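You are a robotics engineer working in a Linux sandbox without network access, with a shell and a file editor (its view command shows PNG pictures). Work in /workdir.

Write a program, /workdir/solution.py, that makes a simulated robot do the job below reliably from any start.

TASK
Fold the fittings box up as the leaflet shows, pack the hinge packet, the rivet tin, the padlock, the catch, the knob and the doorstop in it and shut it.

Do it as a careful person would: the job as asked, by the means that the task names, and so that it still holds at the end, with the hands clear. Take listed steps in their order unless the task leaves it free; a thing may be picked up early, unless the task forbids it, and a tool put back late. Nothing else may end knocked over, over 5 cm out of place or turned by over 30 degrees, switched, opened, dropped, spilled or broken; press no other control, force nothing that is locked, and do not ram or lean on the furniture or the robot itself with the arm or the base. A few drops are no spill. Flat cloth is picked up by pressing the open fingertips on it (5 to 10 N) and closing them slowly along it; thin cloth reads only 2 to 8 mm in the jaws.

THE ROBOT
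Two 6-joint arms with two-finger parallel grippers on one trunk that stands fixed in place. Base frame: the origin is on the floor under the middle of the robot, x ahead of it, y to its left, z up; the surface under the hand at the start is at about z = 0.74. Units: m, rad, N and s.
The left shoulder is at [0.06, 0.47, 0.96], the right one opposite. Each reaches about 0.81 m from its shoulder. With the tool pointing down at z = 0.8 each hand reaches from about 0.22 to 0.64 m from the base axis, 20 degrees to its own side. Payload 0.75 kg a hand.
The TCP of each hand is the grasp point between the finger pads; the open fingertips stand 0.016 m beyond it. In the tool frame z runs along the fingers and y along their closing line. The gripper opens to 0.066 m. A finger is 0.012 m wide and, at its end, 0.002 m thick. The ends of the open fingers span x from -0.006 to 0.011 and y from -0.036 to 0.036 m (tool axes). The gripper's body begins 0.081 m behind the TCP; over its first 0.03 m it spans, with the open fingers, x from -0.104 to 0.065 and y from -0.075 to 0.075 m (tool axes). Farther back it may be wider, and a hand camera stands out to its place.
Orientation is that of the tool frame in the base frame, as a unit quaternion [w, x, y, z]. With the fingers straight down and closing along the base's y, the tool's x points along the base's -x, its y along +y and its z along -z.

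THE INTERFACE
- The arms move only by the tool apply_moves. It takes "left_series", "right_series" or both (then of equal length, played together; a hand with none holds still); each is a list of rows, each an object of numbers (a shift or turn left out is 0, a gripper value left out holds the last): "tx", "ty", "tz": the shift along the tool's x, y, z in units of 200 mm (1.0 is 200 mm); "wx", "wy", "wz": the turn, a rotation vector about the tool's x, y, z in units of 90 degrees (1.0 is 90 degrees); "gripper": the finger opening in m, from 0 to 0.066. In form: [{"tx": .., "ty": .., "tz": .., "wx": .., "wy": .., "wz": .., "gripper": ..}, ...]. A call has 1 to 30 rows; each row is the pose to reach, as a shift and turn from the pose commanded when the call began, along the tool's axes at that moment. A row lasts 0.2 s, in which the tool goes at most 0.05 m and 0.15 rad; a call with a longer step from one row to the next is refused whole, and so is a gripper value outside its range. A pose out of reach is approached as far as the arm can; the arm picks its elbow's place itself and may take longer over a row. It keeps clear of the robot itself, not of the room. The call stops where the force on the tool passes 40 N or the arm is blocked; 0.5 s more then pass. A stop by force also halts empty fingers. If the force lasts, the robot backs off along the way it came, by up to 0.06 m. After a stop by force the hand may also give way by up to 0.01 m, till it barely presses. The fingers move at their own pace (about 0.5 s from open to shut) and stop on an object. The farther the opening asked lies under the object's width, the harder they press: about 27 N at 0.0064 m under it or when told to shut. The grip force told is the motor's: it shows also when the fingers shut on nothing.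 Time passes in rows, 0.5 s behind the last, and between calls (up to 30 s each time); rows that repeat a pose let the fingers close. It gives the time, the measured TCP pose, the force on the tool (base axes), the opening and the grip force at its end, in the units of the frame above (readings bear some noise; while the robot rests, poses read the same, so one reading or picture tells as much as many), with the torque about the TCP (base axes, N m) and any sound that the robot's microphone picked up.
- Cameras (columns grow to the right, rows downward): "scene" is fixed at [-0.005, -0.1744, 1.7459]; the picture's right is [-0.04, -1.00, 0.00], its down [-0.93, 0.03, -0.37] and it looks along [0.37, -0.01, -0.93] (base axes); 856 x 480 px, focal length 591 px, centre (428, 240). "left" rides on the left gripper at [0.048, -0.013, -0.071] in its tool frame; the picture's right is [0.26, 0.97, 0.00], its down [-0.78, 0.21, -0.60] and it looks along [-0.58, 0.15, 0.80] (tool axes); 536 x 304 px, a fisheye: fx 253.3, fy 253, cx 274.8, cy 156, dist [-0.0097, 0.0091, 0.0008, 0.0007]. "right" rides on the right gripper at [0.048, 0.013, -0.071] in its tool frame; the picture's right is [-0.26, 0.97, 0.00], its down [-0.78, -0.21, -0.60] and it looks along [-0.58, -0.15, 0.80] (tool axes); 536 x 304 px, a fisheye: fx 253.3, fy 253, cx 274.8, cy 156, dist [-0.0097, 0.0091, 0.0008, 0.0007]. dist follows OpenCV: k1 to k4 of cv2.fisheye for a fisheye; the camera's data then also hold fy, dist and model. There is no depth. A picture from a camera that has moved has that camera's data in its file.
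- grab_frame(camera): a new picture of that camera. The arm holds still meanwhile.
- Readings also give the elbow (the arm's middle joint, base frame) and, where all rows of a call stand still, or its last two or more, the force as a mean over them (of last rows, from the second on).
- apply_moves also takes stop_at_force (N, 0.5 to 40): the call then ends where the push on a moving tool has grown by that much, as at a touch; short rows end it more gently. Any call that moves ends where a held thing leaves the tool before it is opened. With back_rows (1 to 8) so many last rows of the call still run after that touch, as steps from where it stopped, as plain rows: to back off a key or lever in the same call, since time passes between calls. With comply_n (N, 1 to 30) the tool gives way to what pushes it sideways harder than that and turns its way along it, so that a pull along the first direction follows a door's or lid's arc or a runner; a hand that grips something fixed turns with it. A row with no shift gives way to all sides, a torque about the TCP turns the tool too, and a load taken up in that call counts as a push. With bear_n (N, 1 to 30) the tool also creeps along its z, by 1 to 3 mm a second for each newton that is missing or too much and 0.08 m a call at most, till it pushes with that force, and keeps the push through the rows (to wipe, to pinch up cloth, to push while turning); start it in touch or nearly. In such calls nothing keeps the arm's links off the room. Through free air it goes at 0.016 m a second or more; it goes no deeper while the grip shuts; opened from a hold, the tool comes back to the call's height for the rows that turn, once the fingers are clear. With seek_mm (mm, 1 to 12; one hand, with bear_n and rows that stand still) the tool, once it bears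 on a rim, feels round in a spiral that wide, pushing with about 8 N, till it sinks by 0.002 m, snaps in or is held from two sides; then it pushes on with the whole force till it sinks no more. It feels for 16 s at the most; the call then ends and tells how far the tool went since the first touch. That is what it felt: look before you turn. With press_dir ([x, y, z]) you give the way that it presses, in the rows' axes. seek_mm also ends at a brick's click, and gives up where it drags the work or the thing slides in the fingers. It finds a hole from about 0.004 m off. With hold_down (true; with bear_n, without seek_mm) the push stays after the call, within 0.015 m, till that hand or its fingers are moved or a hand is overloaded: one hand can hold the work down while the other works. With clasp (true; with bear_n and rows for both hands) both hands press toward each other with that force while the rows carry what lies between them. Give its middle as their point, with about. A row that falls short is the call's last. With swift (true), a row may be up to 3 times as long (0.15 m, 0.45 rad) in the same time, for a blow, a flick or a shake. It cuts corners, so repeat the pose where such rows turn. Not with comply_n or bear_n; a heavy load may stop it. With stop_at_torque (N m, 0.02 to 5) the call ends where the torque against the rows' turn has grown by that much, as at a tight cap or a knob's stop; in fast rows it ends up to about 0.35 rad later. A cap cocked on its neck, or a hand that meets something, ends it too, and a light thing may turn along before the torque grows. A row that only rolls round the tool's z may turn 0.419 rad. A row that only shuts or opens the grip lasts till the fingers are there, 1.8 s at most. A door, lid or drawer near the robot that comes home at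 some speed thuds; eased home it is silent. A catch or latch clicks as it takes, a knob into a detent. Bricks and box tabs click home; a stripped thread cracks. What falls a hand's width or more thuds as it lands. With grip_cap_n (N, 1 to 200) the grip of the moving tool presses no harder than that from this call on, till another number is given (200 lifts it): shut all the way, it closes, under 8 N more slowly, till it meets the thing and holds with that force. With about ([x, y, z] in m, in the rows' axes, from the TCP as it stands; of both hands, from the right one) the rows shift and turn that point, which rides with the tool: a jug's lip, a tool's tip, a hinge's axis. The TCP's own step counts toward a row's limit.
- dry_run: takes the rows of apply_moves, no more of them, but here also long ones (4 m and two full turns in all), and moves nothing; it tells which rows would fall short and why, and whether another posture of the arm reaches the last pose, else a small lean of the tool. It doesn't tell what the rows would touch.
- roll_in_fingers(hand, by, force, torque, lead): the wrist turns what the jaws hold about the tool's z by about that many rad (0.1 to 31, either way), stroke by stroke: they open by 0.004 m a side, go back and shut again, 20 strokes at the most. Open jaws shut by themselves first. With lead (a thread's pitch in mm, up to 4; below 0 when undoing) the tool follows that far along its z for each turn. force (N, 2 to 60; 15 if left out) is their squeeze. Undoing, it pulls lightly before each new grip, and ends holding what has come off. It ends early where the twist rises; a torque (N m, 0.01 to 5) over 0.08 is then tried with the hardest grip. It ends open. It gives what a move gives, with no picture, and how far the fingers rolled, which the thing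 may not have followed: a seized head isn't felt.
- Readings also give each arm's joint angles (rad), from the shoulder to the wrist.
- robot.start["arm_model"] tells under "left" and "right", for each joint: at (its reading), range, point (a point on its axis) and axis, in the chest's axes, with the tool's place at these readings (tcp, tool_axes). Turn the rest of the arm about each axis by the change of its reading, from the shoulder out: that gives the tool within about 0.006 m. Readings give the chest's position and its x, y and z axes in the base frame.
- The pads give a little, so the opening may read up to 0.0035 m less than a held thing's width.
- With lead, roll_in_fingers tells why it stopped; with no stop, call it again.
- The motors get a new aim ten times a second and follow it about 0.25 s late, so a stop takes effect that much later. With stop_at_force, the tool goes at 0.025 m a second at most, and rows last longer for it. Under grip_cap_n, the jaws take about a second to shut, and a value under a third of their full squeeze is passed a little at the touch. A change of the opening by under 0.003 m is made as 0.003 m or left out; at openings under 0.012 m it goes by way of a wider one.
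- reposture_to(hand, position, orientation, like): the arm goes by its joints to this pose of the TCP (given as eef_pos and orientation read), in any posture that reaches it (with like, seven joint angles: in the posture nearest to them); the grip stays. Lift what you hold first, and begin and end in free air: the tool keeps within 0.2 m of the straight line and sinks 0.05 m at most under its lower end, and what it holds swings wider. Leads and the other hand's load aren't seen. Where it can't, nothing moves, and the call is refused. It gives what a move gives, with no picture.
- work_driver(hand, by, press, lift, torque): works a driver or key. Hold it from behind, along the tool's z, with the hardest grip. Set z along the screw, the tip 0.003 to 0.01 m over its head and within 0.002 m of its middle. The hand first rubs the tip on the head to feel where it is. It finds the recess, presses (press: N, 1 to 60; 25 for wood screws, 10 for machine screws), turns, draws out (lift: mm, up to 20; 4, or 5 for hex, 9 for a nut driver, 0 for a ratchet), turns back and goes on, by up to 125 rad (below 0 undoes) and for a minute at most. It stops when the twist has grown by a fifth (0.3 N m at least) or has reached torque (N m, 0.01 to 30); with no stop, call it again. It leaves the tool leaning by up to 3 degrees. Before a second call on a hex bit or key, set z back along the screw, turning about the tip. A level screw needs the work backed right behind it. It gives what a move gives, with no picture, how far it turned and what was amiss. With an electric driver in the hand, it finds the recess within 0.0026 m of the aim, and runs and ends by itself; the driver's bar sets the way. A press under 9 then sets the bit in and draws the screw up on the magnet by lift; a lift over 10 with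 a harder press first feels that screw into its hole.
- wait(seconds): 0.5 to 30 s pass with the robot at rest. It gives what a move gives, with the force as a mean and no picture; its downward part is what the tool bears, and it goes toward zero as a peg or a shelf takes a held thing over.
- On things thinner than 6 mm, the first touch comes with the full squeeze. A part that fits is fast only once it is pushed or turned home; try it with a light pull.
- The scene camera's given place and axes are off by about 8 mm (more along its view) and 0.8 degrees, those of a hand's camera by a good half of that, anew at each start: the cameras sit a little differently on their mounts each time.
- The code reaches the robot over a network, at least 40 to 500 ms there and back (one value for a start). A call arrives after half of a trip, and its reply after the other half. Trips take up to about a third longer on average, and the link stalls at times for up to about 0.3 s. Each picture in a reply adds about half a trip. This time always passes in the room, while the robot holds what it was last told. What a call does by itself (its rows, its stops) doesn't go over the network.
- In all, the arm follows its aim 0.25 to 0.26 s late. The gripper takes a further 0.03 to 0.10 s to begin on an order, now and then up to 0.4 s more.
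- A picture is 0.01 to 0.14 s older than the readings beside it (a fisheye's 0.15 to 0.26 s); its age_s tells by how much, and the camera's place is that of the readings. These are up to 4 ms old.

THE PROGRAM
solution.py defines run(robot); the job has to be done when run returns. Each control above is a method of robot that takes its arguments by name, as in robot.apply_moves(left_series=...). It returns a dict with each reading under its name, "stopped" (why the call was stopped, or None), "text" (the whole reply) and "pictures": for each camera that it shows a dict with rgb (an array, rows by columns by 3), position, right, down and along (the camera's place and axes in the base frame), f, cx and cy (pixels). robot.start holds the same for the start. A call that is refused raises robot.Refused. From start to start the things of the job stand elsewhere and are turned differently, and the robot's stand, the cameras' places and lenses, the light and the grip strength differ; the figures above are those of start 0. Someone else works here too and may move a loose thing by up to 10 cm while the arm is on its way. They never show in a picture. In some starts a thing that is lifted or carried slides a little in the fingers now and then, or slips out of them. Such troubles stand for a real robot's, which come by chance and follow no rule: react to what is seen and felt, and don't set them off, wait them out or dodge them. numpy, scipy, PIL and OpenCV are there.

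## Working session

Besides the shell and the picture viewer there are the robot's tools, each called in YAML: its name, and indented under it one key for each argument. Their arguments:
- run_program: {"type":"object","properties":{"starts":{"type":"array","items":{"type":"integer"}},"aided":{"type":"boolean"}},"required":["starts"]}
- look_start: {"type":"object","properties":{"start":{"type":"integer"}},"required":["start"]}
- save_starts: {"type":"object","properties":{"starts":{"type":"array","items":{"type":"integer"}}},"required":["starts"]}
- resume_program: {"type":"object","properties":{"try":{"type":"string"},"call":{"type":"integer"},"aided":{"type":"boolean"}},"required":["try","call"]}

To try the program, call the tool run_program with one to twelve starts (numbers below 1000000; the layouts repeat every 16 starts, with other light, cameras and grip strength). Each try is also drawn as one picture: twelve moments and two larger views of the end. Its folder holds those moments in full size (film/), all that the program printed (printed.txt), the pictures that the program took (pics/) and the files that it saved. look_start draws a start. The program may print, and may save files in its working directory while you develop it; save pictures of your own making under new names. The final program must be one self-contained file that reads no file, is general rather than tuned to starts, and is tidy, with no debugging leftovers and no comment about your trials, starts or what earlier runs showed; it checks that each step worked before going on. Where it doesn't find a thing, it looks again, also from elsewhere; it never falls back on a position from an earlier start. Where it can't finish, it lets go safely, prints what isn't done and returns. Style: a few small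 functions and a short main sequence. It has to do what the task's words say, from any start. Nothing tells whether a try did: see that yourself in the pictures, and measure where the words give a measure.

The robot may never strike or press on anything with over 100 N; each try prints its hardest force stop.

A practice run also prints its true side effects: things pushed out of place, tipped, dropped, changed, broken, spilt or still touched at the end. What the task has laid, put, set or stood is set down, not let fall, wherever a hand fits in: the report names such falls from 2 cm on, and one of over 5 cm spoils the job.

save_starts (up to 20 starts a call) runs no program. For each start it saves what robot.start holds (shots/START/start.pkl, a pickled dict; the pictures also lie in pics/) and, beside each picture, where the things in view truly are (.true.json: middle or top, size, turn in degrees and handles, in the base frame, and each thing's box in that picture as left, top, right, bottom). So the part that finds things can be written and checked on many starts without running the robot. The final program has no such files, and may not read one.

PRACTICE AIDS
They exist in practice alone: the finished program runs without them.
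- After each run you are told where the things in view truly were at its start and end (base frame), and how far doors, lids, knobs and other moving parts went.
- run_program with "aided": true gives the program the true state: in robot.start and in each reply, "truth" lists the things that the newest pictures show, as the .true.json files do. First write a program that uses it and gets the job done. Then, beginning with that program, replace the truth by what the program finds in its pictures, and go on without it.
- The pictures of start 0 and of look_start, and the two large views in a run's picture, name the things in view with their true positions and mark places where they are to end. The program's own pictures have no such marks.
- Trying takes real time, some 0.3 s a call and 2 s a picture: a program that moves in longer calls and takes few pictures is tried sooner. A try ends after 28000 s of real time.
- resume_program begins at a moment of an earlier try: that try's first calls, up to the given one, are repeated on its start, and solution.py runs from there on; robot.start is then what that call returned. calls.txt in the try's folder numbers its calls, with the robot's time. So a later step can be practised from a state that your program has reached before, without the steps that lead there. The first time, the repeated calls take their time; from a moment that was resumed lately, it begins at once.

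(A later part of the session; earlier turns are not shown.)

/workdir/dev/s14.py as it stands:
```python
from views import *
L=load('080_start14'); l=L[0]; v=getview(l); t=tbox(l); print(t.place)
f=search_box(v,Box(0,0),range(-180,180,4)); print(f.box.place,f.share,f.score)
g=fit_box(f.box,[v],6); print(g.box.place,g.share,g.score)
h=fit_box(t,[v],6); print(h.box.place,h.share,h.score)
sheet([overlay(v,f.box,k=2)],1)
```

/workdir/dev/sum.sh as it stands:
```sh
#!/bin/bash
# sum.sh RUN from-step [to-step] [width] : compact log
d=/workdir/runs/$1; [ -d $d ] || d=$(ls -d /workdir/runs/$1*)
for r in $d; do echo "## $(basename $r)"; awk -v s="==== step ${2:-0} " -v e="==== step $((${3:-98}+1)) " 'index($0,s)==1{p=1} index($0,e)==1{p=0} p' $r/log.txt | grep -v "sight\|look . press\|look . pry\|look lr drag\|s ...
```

```bash
cd /workdir && for s in 0 3 6 8; do dev/sum.sh 080_start$s 10 99 230; done; for s in 0 1 2 3 6 8 13; do echo "## $s"; grep -h "FAILED\| force " runs/080_start$s/log.txt | sed -E 's/the force on the tool passed its limit at/FORCE/; s/ +/ /g' | cut -c1-260; done
```

```text
## 080_start0
==== step 10 call 796 t1367 cpu65 20:01 shutting the lid
806 t1380 look r raise_lid 0.62 [388 13 0] [2.6 0.8 0.6] B=40/39
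808 t1385 state raised [392 18 2] B=39 L=32 P=65 nw=97 l[-2 63 57]e[ 1 5 -1]w41F21 r[ -8 -77 169]e[0 1 2]w40F12
814 t1392 look l tuck_flap 0.44 [397 16 0] [ 0.6 -2.1 -0.1] B=90/90 L=60/60 P=50/49
819 t1399 look l tuck_flap 0.45 [385 17 0] [-10.6 -0.8 -0.4] B=96/90 L=52/61 P=50/49
824 t1406 state backed [397 22 0] B=90 L=49 P=68 nw=97 l[-10 50 139]e[-2 2 0]w31F8 r[-12 -83 42]e[ 0 0 -1]w66F5
826 t1409 state 118 [407 11 -2] B=84 L=66 P=79 nw=97 l[-10 53 106]e[9 7 8]w31F20 r[ -9 -85 39]e[ 11 -11 -3]w66F6
828 t1412 state 78 [410 5 -3] B=86 L=77 P=81 nw=96 l[-10 66 78]e[13 9 11]w31F21 r[ -7 -83 38]e[ 15 -15 -4]w66F9
832 t1416 look l tuck_flap 0.43 [401 19 -1] [-0.7 -1.6 0.3] B=94/74 L=57/44 P=110/62
832 t1416 FAILED the flap has not gone in ['shut:1704'] l[-15 117 115]e[-1 0 4]w31F12 r[-12 -92 36]e[ 4 -9 -6]w66F3
841 t1433 look S attempt 0.47 [398 18 -1] [-3.5 -3.3 0.4] B=108/50 L=77/41 P=109/62
850 t1456 look S inspect 0.41 [403 21 -1] [ 0.7 -0.3 0.2] B=49/50 L=83/41 P=105/62
850 t1456 look S inspect 0.47 [403 20 -1] [ 1.1 -0.6 0.4] L=41/41 P=101/62
850 t1456 look S inspect 0.47 [403 20 -1] [ 1.1 -0.6 0.4] B=50/50 P=101/62
860 t1487 look r raise_lid 0.49 [378 13 -1] [-23.6 -9.1 0.3] B=45/50 P=107/62
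862 t1493 state raised [402 22 -1] B=50 L=45 P=62 nw=96 l[ 1 64 57]e[ 0 1 -1]w39F16 r[-23 -83 166]e[ 0 0 -1]w40F11
867 t1499 look l tuck_flap 0.46 [403 20 -2] [-0.7 -2.1 0.1] B=88/84 L=63/67 P=24/48
870 t1506 look l tuck_flap 0.35 [402 19 -2] [-1.9 -2.6 0. ] L=65/67 P=29/48
873 t1512 state backed [405 23 -2] B=86 L=57 P=65 nw=95 l[ 2 66 112]e[ 1 1 -4]w31F5 r[ -3 -84 42]e[ 0 -1 0]w66F13
875 t1515 state 118 [405 23 -3] B=82 L=54 P=129 nw=95 l[ 2 33 104]e[ 2 -4 6]w31F13 r[ 1 -86 41]e[ 3 -3 -2]w66F13
877 t1517 state 78 [405 30 -2] B=78 L=44 P=69 nw=95 l[-8 27 68]e[-9 -8 1]w31F5 r[ -4 -89 41]e[-1 0 -1]w66F10
881 t1521 look l tuck_flap 0.42 [403 29 -2] [-1.6 -1.6 -0. ] B=89/72 L=77/44 P=90/69
884 t1533 state home [405 31 -2] B=71 L=44 P=69 nw=95 l[-7 56 42]e[ -9 5 -12]w0F13 r[ 0 -94 39]e[ 3 -4 -3]w66F5
889 t1542 look lr press_lid 0.35 [403 33 -2] [-1.1 -0.4 0.1] B=92/50 L=86/41 P=87/69
==== step 11 call 889 t1542 cpu83 20:05 end
## 080_start3
==== step 10 call 684 t1189 cpu63 19:58 shutting the lid
692 t1201 look r raise_lid 0.46 [390 22 -3] [-3. 7.4 -1.6] B=33/37 P=71/63
694 t1206 state raised [395 17 1] B=37 L=7 P=63 nw=97 l[-2 65 59]e[0 2 0]w40F21 r[-12 -67 167]e[-2 1 0]w40F10
700 t1213 look l tuck_flap 0.34 [397 18 -1] [-3.7 -1.6 -0.5] B=90/89 L=63/62 P=61/35
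706 t1221 look l tuck_flap 0.34 [404 7 -3] [ 0.6 -9.1 0.3] L=60/65 P=67/10
711 t1229 state backed [404 16 -3] B=84 L=60 P=29 nw=97 l[-13 31 114]e[-16 -18 3]w30F7 r[ 0 -88 42]e[-1 0 0]w66F9
713 t1232 state 118 [404 16 -3] B=82 L=58 P=29 nw=97 l[-20 5 108]e[-23 -26 9]w30F11 r[ 1 -88 42]e[0 0 0]w66F5
715 t1234 state 78 [404 14 -4] B=85 L=73 P=4 nw=97 l[-19 14 77]e[-22 -25 10]w32F8 r[ 2 -86 42]e[0 0 0]w66F5
720 t1239 look l tuck_flap 0.31 [398 -25 -5] [-10.2 -58.5 -0.3] B=103/87 L=75/59 P=105/29
723 t1251 state home [407 28 -3] B=56 L=47 P=29 nw=97 l[-20 -5 45]e[-20 -3 -10]w0F6 r[ 7 -106 42]e[ 9 -6 0]w66F2
728 t1261 look lr press_lid 0.34 [407 31 -3] [ 0.4 3.4 -0.5] B=90/48 L=91/39 P=78/76
==== step 11 call 728 t1261 cpu67 19:59 end
## 080_start6
==== step 10 call 820 t1466 cpu76 20:02 shutting the lid
830 t1485 look r raise_lid 0.59 [384 11 0] [-6.7 2.7 0.5] B=39/39
832 t1491 state raised [394 13 2] B=39 L=6 P=62 nw=98 l[-6 63 57]e[ 2 1 -1]w40F18 r[-12 -74 169]e[1 1 2]w40F11
838 t1498 look l tuck_flap 0.43 [390 14 0] [-7.4 -0.5 -0.1] B=90/90 L=59/60 P=41/38
841 t1504 look l tuck_flap 0.38 [383 14 0] [-14.3 -1.2 0.1] B=96/90 L=52/59 P=43/38
847 t1513 state backed [398 16 0] B=90 L=54 P=50 nw=98 l[-11 50 140]e[ 1 0 -2]w32F6 r[-15 -82 43]e[ 0 -1 1]w66F11
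849 t1515 state 118 [398 12 -1] B=85 L=70 P=107 nw=98 l[-11 40 101]e[ 2 -1 2]w32F13 r[-10 -82 43]e[ 3 -5 1]w66F12
851 t1518 state 78 [397 11 -1] B=86 L=82 P=104 nw=97 l[-13 48 67]e[-1 0 0]w30F6 r[ -9 -81 43]e[ 3 -5 1]w66F12
855 t1522 look l tuck_flap 0.51 [387 13 0] [-9.7 2.1 0.8] L=67/82 P=67/93 nbe=83/90 nw=102/97
855 t1522 FAILED the flap has not gone in ['shut:1704'] l[-14 123 109]e[-1 0 -1]w29F12 r[-10 -83 41]e[ 3 -7 -1]w66F4
864 t1540 look S attempt 0.66 [389 4 -1] [-7.8 -7.5 0.4] B=96/86 L=75/82 P=76/93 nw=102/97
873 t1562 look S inspect 0.51 [390 11 0] [-6.9 0.1 0.6] B=85/86 P=78/93 nw=103/97
873 t1562 look S inspect 0.51 [390 11 0] [-6.9 0.1 0.6] L=83/82 P=78/93 nw=103/97
873 t1562 look S inspect 0.51 [390 11 0] [-6.9 0.1 0.6] B=85/86 P=78/93 nw=103/97
885 t1595 look r raise_lid 0.41 [390 6 -2] [-7.5 -6.2 -0.7] B=86/86 P=76/93 nw=102/97
887 t1600 state raised [397 12 -1] B=86 L=82 P=93 nw=97 l[-7 67 57]e[ 0 2 -1]w40F16 r[-24 -67 165]e[-17 13 -3]w40F15
894 t1608 look l tuck_flap 0.37 [390 11 -1] [-8. -1.3 -0.3] B=110/86 L=42/81 P=52/93 fw=102/97 nw=103/97
897 t1614 look l tuck_flap 0.31 [401 24 -1] [ 2.8 11.7 0.2] B=109/86 L=36/81 P=54/93 nw=102/97
903 t1622 state backed [401 24 -2] B=89 L=78 P=96 nw=97 l[ 4 27 170]e[ 1 0 -2]w31F5 r[ 4 -78 47]e[3 1 5]w66F15
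905 t1626 state 118 [401 24 -3] B=89 L=78 P=96 nw=97 l[ -6 30 101]e[ -7 -10 3]w31F10 r[ 5 -78 47]e[3 1 5]w66F13
907 t1629 state 78 [401 25 -3] B=89 L=90 P=90 nw=97 l[-6 35 69]e[-8 -9 3]w31F5 r[ 5 -79 47]e[2 1 5]w66F14
911 t1632 look l tuck_flap 0.41 [393 24 -2] [-7.8 -0.7 0.9] B=114/88 L=81/92 P=103/88 nw=102/97
914 t1644 state home [401 25 -3] B=90 L=93 P=87 nw=97 l[-10 55 47]e[-6 4 -7]w0F12 r[ -5 -87 29]e[ -8 -7 -14]w66F4
919 t1654 look lr press_lid 0.42 [392 27 -2] [-8.4 1.8 0.6] B=112/88 L=81/95 P=97/85 nw=102/97
919 t1654 FAILED the lid does not stay shut ['shut:1707'] l[ -6 130 120]e[-2 1 -1]w40F9 r[ -14 -131 54]e[ -9 -4 -10]w66F9
926 t1669 look S attempt 0.66 [396 18 -2] [-4.3 -7.1 0.8] B=96/88 L=82/95 P=97/85 nw=102/97
935 t1692 look S inspect 0.50 [393 27 -2] [-7.5 2.3 0.9] B=91/88 P=97/85 nw=102/97
935 t1692 look S inspect 0.49 [393 28 -2] [-7.3 2.6 0.7] L=94/95 P=97/85 nw=102/97
935 t1692 look S inspect 0.49 [393 28 -2] [-7.2 2.6 0.7] B=88/88 P=97/85 nw=102/97
 force 943 left [-9. 19. 27.] travel
 force 944 left [-11. 21. 28.] settle
945 t1724 FAILED stopped in row 1 (left hand): FORCE 40 N (hand on the other arm) ['shut:1701', 'raise_lid:1565', 'settle:836', 'move:822', 'play:807'] l[-8 76 57]e[0 0 0]w40F1 r[ 16 107 88]e[0 0 0]w40F5
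## 080_start8
==== step 10 call 721 t1315 cpu69 20:00 shutting the lid
729 t1328 look r raise_lid 0.64 [387 12 -1] [-1.2 -1.3 -1. ] B=40/40
731 t1333 state raised [392 17 2] B=40 L=36 P=65 nw=98 l[ 0 61 58]e[ 2 3 -1]w40F20 r[-10 -77 169]e[-1 1 2]w40F10
737 t1341 look l tuck_flap 0.36 [396 14 0] [-1.3 -4. -0.3] B=90/90 L=61/61 P=48/46
741 t1347 look l tuck_flap 0.31 [395 14 -1] [-1.6 -3.9 -0.8] L=60/60 P=44/46
746 t1355 state backed [398 20 0] B=90 L=58 P=62 nw=98 l[ 3 56 122]e[2 0 0]w31F8 r[ -5 -85 43]e[-1 0 1]w66F13
748 t1357 state 118 [398 19 0] B=84 L=67 P=109 nw=98 l[ 4 32 103]e[ 2 -3 5]w31F14 r[ -2 -87 43]e[ 2 -3 0]w66F11
750 t1360 state 78 [398 17 0] B=86 L=80 P=110 nw=97 l[ 2 40 70]e[ 1 -3 3]w32F6 r[ -2 -85 43]e[ 2 -4 1]w66F10
754 t1364 look l tuck_flap 0.43 [395 15 -1] [-2.8 -2.4 -0.8] L=80/79 P=87/93
757 t1376 state home [398 17 0] B=90 L=93 P=87 nw=97 l[ 0 55 47]e[-2 5 -7]w0F14 r[ -1 -87 44]e[ 2 -5 1]w66F4
762 t1386 look lr press_lid 0.55 [395 17 -1] [-3.4 0.2 -0.9] L=91/94 P=85/85 nbe=81/86
==== step 11 call 762 t1386 cpu72 20:02 end
## 0
 force 210 left [ 32. -12. 2.] pry
 !! 531 stopped in row 3 (right hand): FORCE 40 N (the readings are from after the stop); the commanded pose is now the measured one
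531 t896 FAILED stopped in row 3 (right hand): FORCE 40 N (the readings are from after the stop); the commanded pose is now the measured one ['fold_lid_panels:1685', 'fold:1389', 'pry:1347', 'move:822', 'play:807'] l[ 3 -169 7]e[0 0 0]w40F5 r[ 6 -273 5]e[0 0 0
832 t1416 FAILED the flap has not gone in ['shut:1704'] l[-15 117 115]e[-1 0 4]w31F12 r[-12 -92 36]e[ 4 -9 -6]w66F3
## 1
 force 173 left [-22. 14. 26.] pry
 force 395 right [-25. -16. 25.] pry
670 t1221 FAILED the lid does not stay shut ['shut:1707'] l[ 12 120 122]e[0 0 1]w40F10 r[ 8 -141 61]e[ 2 -5 -3]w66F12
692 t1283 FAILED a pose is out of reach ['shut:1701', 'raise_lid:1564', 'travel:993'] l[ 4 61 58]e[ 1 2 -1]w40F20
717 t1354 FAILED the box is not where it was expected ['shut:1701', 'raise_lid:1566', 'look:980'] l[ 4 59 58]e[-1 1 0]w40F19 r[ 0 -223 158]e[-1 -1 1]w40F11
## 2
 force 169 left [ 32. -12. -0.] pry
 force 437 right [-24. -16. 17.] pry
 !! 472 stopped in row 3 (right hand): FORCE 40 N (the readings are from after the stop); the commanded pose is now the measured one
472 t852 FAILED stopped in row 3 (right hand): FORCE 40 N (the readings are from after the stop); the commanded pose is now the measured one ['fold_lid_panels:1685', 'fold:1389', 'pry:1347', 'move:822', 'play:807'] l[ 3 -167 6]e[0 0 0]w40F2 r[ 8 -276 5]e[0 0 0
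## 3
 force 501 right [ -3. -13. 31.] fold_ear
602 t1055 FAILED the padlock is not in the fingers ['pack_all:1697', 'pack:1197', 'carry:1148', 'check:1141'] r[ 291 -300 17]e[4 1 9]w0F22
## 6
 !! 74 stopped in row 4 (right hand): FORCE 40 N (the readings are from after the stop); the commanded pose is now the measured one
74 t162 FAILED stopped in row 4 (right hand): FORCE 40 N (the readings are from after the stop); the commanded pose is now the measured one ['make_room:1649', 'drag:1280', 'move:822', 'play:807'] l[-54 149 7]e[0 0 0]w50F17 r[ -10 -201 4]e[0 0 0]w50F5
 !! 95 stopped in row 5 (right hand): FORCE 40 N (the readings are from after the stop); the commanded pose is now the measured one
95 t203 FAILED stopped in row 5 (right hand): FORCE 40 N (the readings are from after the stop); the commanded pose is now the measured one ['make_room:1649', 'drag:1280', 'move:822', 'play:807'] l[-55 147 7]e[0 0 0]w50F15 r[ -8 -201 5]e[0 0 0]w50F7
 force 187 left [ 31. -12. 1.] pry
 force 234 right [ -9. -13. 31.] pry
 force 236 right [ -8. -12. 31.] travel
 force 237 right [ -8. -12. 31.] bend
 force 468 right [-23. -14. 20.] pry
 !! 498 stopped in row 3 (right hand): FORCE 40 N (the readings are from after the stop); the commanded pose is now the measured one
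498 t886 FAILED stopped in row 3 (right hand): FORCE 40 N (the readings are from after the stop); the commanded pose is now the measured one ['fold_lid_panels:1685', 'fold:1389', 'pry:1347', 'move:822', 'play:807'] l[ -7 -167 7]e[0 0 0]w40F3 r[ -1 -271 4]e[0 0
 !! 543 stopped in row 3 (right hand): FORCE 40 N (the readings are from after the stop); the commanded pose is now the measured one
543 t973 FAILED stopped in row 3 (right hand): FORCE 40 N (the readings are from after the stop); the commanded pose is now the measured one ['fold_lid_panels:1685', 'fold:1389', 'pry:1347', 'move:822', 'play:807'] l[ -10 -169 7]e[0 0 0]w40F3 r[ -6 -275 4]e[0 
855 t1522 FAILED the flap has not gone in ['shut:1704'] l[-14 123 109]e[-1 0 -1]w29F12 r[-10 -83 41]e[ 3 -7 -1]w66F4
919 t1654 FAILED the lid does not stay shut ['shut:1707'] l[ -6 130 120]e[-2 1 -1]w40F9 r[ -14 -131 54]e[ -9 -4 -10]w66F9
 force 943 left [-9. 19. 27.] travel
 force 944 left [-11. 21. 28.] settle
 !! 945 stopped in row 1 (left hand): FORCE 40 N (the readings are from after the stop) (hand on the other arm); the commanded pose is now the measured one
945 t1724 FAILED stopped in row 1 (left hand): FORCE 40 N (the readings are from after the stop) (hand on the other arm); the commanded pose is now the measured one ['shut:1701', 'raise_lid:1565', 'settle:836', 'move:822', 'play:807'] l[-8 76 57]e[0 0 0]w40F1 
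## 8
 !! 205 stopped in row 3 (left hand): FORCE 40 N (the readings are from after the stop); the commanded pose is now the measured one
205 t406 FAILED stopped in row 3 (left hand): FORCE 40 N (the readings are from after the stop); the commanded pose is now the measured one ['fold_sides:1656', 'fold:1389', 'pry:1347', 'move:822', 'play:807'] l[-114 10 6]e[0 0 0]w66F4 r[-3 -2 6]e[0 0 0]w40F8
590 t1081 FAILED stopped in row 3 (right hand): the held thing left the tool; the commanded pose is now the measured one ['pack_all:1697', 'pack:1197', 'carry:1151', 'move:822', 'play:807'] r[ 11 -451 49]e[0 0 0]w0F2
## 13
 !! 202 stopped in row 2 (left hand): FORCE 40 N (the readings are from after the stop); the commanded pose is now the measured one
202 t396 FAILED stopped in row 2 (left hand): FORCE 40 N (the readings are from after the stop); the commanded pose is now the measured one ['fold_sides:1656', 'fold:1389', 'pry:1347', 'move:822', 'play:807'] l[-120 14 6]e[0 0 0]w66F2 r[-7 4 6]e[0 0 0]w40F8
 !! 245 stopped in row 2 (right hand): FORCE 40 N (the readings are from after the stop); the commanded pose is now the measured one
245 t488 FAILED stopped in row 2 (right hand): FORCE 40 N (the readings are from after the stop); the commanded pose is now the measured one ['fold_sides:1656', 'fold:1389', 'pry:1347', 'move:822', 'play:807'] l[-120 15 6]e[0 0 0]w66F2 r[-6 5 7]e[0 0 0]w40F3
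 !! 296 stopped in row 3 (right hand): FORCE 40 N (the readings are from after the stop); the commanded pose is now the measured one
296 t588 FAILED stopped in row 3 (right hand): FORCE 40 N (the readings are from after the stop); the commanded pose is now the measured one ['fold_sides:1656', 'fold:1389', 'pry:1350', 'lift:1336', 'move:822', 'play:807'] l[-121 14 8]e[0 0 0]w66F7 r[-9 5 7]e[
```

```bash
cd /workdir && sed -n '/==== step 1 /,/==== step 2 /p' runs/080_start6/log.txt | grep -v sight | cut -c1-230 | head -50; cd dev && python3 s14.py; ls ../shots | wc -l; ls ../shots | tr '\n' ' '; cat lib.py | head -60
```

```text
==== step 1 call 30 t86 cpu10 19:37 making room
30 t86 plan catch 14.8 ('left', [0.17, -0.28, -0.95], [525, 348, 740, 90])
35 t97 item catch [544  45 740  94] 0.89 [-8.5 -1.   0.  -1. ]
38 t102 held ('catch', 18.1)
46 t114 plan knob 22.5 ('left', [0.0, 0.0, -1.0], [548, 292, 740, 135])
49 t121 item knob [453 134 740   0] 0.92 [-8.  -0.5  0.   0. ]
52 t126 held ('knob', 28.299999999999997)
63 t146 look l press 0.60 [ 414 -154  -29] [-7.2 -1.6  0.5]
68 t155 look r press 0.47 [ 414 -153  -30] [-7.2 -0.8  0.4]
   !! 74 stopped in row 4 (right hand): the force on the tool passed its limit at 40 N (the readings are from after the stop); the commanded pose is now the measured one
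74 t162 FAILED stopped in row 4 (right hand): the force on the tool passed its limit at 40 N (the readings are from after the stop); the commanded pose is now the measured one ['make_room:1649', 'drag:1280', 'move:822', 'play:807'
83 t180 look S attempt 0.60 [ 414 -137  -27] [-7.2  0.5  0.6]
85 t188 look l press 0.60 [ 413 -139  -27] [-7.6 -1.4  0.7]
90 t197 look r press 0.47 [ 413 -138  -28] [-7.4 -1.   0.4]
   !! 95 stopped in row 5 (right hand): the force on the tool passed its limit at 40 N (the readings are from after the stop); the commanded pose is now the measured one
95 t203 FAILED stopped in row 5 (right hand): the force on the tool passed its limit at 40 N (the readings are from after the stop); the commanded pose is now the measured one ['make_room:1649', 'drag:1280', 'move:822', 'play:807'
104 t221 look S attempt 0.60 [ 412 -118  -25] [-7.8  0.7  0.1]
106 t229 look l press 0.59 [ 412 -120  -25] [-8.  -1.   0.3]
111 t237 look r press 0.48 [ 412 -120  -25] [-8.3 -0.8  0.3]
116 t246 state dragged [432  57  -5] l[-87 167   2]e[-5  5 -2]w50F9 r[  -1 -179    3]e[ 4  0 -1]w50F20
121 t249 look lr drag 0.53 [424  55  -5] [-7.5 -0.8 -0. ]
124 t258 look l press 0.60 [423  55  -5] [-8.7 -0.9 -0.1]
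130 t268 look r press 0.48 [425  55  -5] [-6.7 -0.6 -0.2]
134 t273 state dragged [423  73  -1] l[-19 105   3]e[-5  4 -1]w51F13 r[  -7 -195    3]e[ 1 -1 -1]w50F19
139 t276 look lr drag 0.54 [415  72  -1] [-8.5 -0.3  0.1]
144 t289 look S calibrate 0.58 [416  71  -1] [-7.6 -0.5 -0.2]
174 t377 look S calibrate 0.58 [417  73  -1] [-6.7  1.3  0. ]
==== step 2 call 174 t377 cpu30 19:42 the side walls
[395. 195.  -4.]
[405.97 193.38  -3.51] 0.6227739320882024 267.50184091331323
[426.49 192.41  -3.24] 0.11949222049203718 -182.35267231077714
[405.1  194.27  -3.51] 0.6225475570403991 268.7061670212231
16
0 1 10 11 12 13 14 15 2 3 4 5 6 7 8 9 import glob,json,pickle,sys,time
def dbg(*a,**k): LAST.update(k)
LAST={}
exec(''.join(open(f).read() for f in sorted(glob.glob('/workdir/src/[a-z]_*.py'))))
np.set_printoptions(suppress=True,linewidth=200,precision=2)
TRUE={'front':'front wall','top':'wall top','inner':'inner wall','back':'back wall','lid':'lid','flap':'lid flap','far side':'left side','near side':'right side','far front ear':'left front ear','near front ear':'right front ear','far back ear':'left back ear','near back ear':'right back ear','far wing':'left lid wing','near wing':'right lid wing'}
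def loadpic(f):
    d=json.load(open(f[:-3]+'json')); d['rgb']=cv2.imread(f)[...,::-1].copy(); return d
def overlay(view,box,err=np.zeros(6),k=1,mask=True):
    im=np.clip(255*(view.rgb[...,::-1]/255)**0.8,0,255).astype(np.uint8)
    if mask: im[view.free==0,0]=140
    im=cv2.resize(im,None,fx=k,fy=k,interpolation=cv2.INTER_CUBIC)
    if box is not None:
        ids,pl,out=box.edges(view.position+err[:3]); px=view.pixels(box.carry(BORDER_PANEL[ids],pl),err)
        for p,o in zip(px,out):
            if abs(p).max()<2000: cv2.circle(im,tuple(((p+0.5)*k-0.5).round().astype(int).tolist()),1 if k>1 else 0,[(0,255,0),(0,0,255),(255,255,0)][o],-1)
    return cv2.rotate(im,cv2.ROTATE_180) if view.fisheye is not None else im
def sheet(T,cols,f='/workdir/tmp/a.png'):
    h=max(t.shape[0] for t in T); w=max(t.shape[1] for t in T); T=[cv2.copyMakeBorder(t,0,h-t.shape[0],0,w-t.shape[1],0) for t in T]
    while len(T)%cols: T.append(T[0]*0)
    cv2.imwrite(f,np.vstack([np.hstack(T[i:i+cols]) for i in range(0,len(T),cols)]))
def label(im,s): cv2.putText(im,s,(5,16),0,0.5,(0,255,255),1); return im
```

```bash
cd /workdir && dev/sum.sh 080_start1 7 8 230; nproc; cat dev/shots.py | head -40
```

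```text
## 080_start1
==== step 7 call 445 t804 cpu44 19:51 the back ears
475 t856 look r fold_ear 0.34 [390 19 0] [ 1.9 -6.4 0.2] nbe=-13/-11
478 t869 state bent [387 26 -1] P=60 nbe=143 l[ 2 53 55]e[-3 -1 -3]w40F14 r[-68 -37 26]e[ 2 -1 2]w11F8
482 t873 look lr fold_ear 0.39 [390 19 -1] [ 3.5 -6.6 -0. ] nbe=84/84
487 t882 look r fold_ear 0.37 [393 20 0] [ 5.7 -5.9 0.7] fbe=-0/-1
490 t895 state bent [387 26 -1] P=60 fbe=137 l[ 1 53 55]e[-3 -1 -3]w40F14 r[ 73 -42 19]e[-6 -9 -5]w12F15
494 t900 look lr fold_ear 0.37 [391 18 -1] [ 3.9 -7.8 0.2] fbe=81/81
==== step 8 call 494 t900 cpu48 19:53 the back wall
499 t907 look r lift_lid 0.36 [385 15 -1] [ -1.5 -11.3 0.2] P=66/60
503 t918 state lifted [392 22 2] L=44 P=56 nw=98 l[ 0 59 54]e[-3 1 -4]w40F15 r[ -11 -170 193]e[ -1 -15 3]w3F15
509 t923 look lr lift_lid 0.29 [380 2 0] [ -8.7 -18.1 0.5] B=40/-0 L=-15/14 fw=90/98
514 t934 look r raise_lid 0.43 [375 47 0] [-12.9 27.2 0.2] B=37/-0 L=-21/14
516 t942 state raised [390 96 -1] L=22 P=61 nw=98 l[ -7 -11 41]e[-10 5 -17]w40F3 r[ -18 -128 160]e[-6 -6 -7]w40F12
521 t950 look lr crease_back 0.20 [382 46 -1] [ -7.6 -50. -0.4] B=30/-0 L=0/22
2
from lib import *
ITEMS6=('hinge packet','rivet tin','padlock','catch','knob','doorstop')
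def truth(f):
    tr=json.load(open(f[:-3]+'true.json')); tr=tr if isinstance(tr,list) else tr['things']; return {t['name']:t for t in tr}
def scene(n):
    f=f'/workdir/shots/{n}/pics/000_scene.png'; v=View(loadpic(f)); tr=truth(f); b=tr['fittings box']; b=Box(b['centre'][0]*1000,b['centre'][1]*1000,b['yaw']%360-180)
    st=pickle.load(open(f'/workdir/shots/{n}/start.pkl','rb'))
    for h in('left','right'): v.hide_balls(Arm(h,st).balls(whole=True)+(0,0,0,8))
    fit=fit_box(b,[v],shift=0.01,camera=(8,0.014),scales=(10,6,4,2.5,1.5,1)); e=fit.cameras[0]; v.position=v.position+e[:3]; v.axes=v.axes@rotation(e[3:])
    return v,tr,b,fit
```

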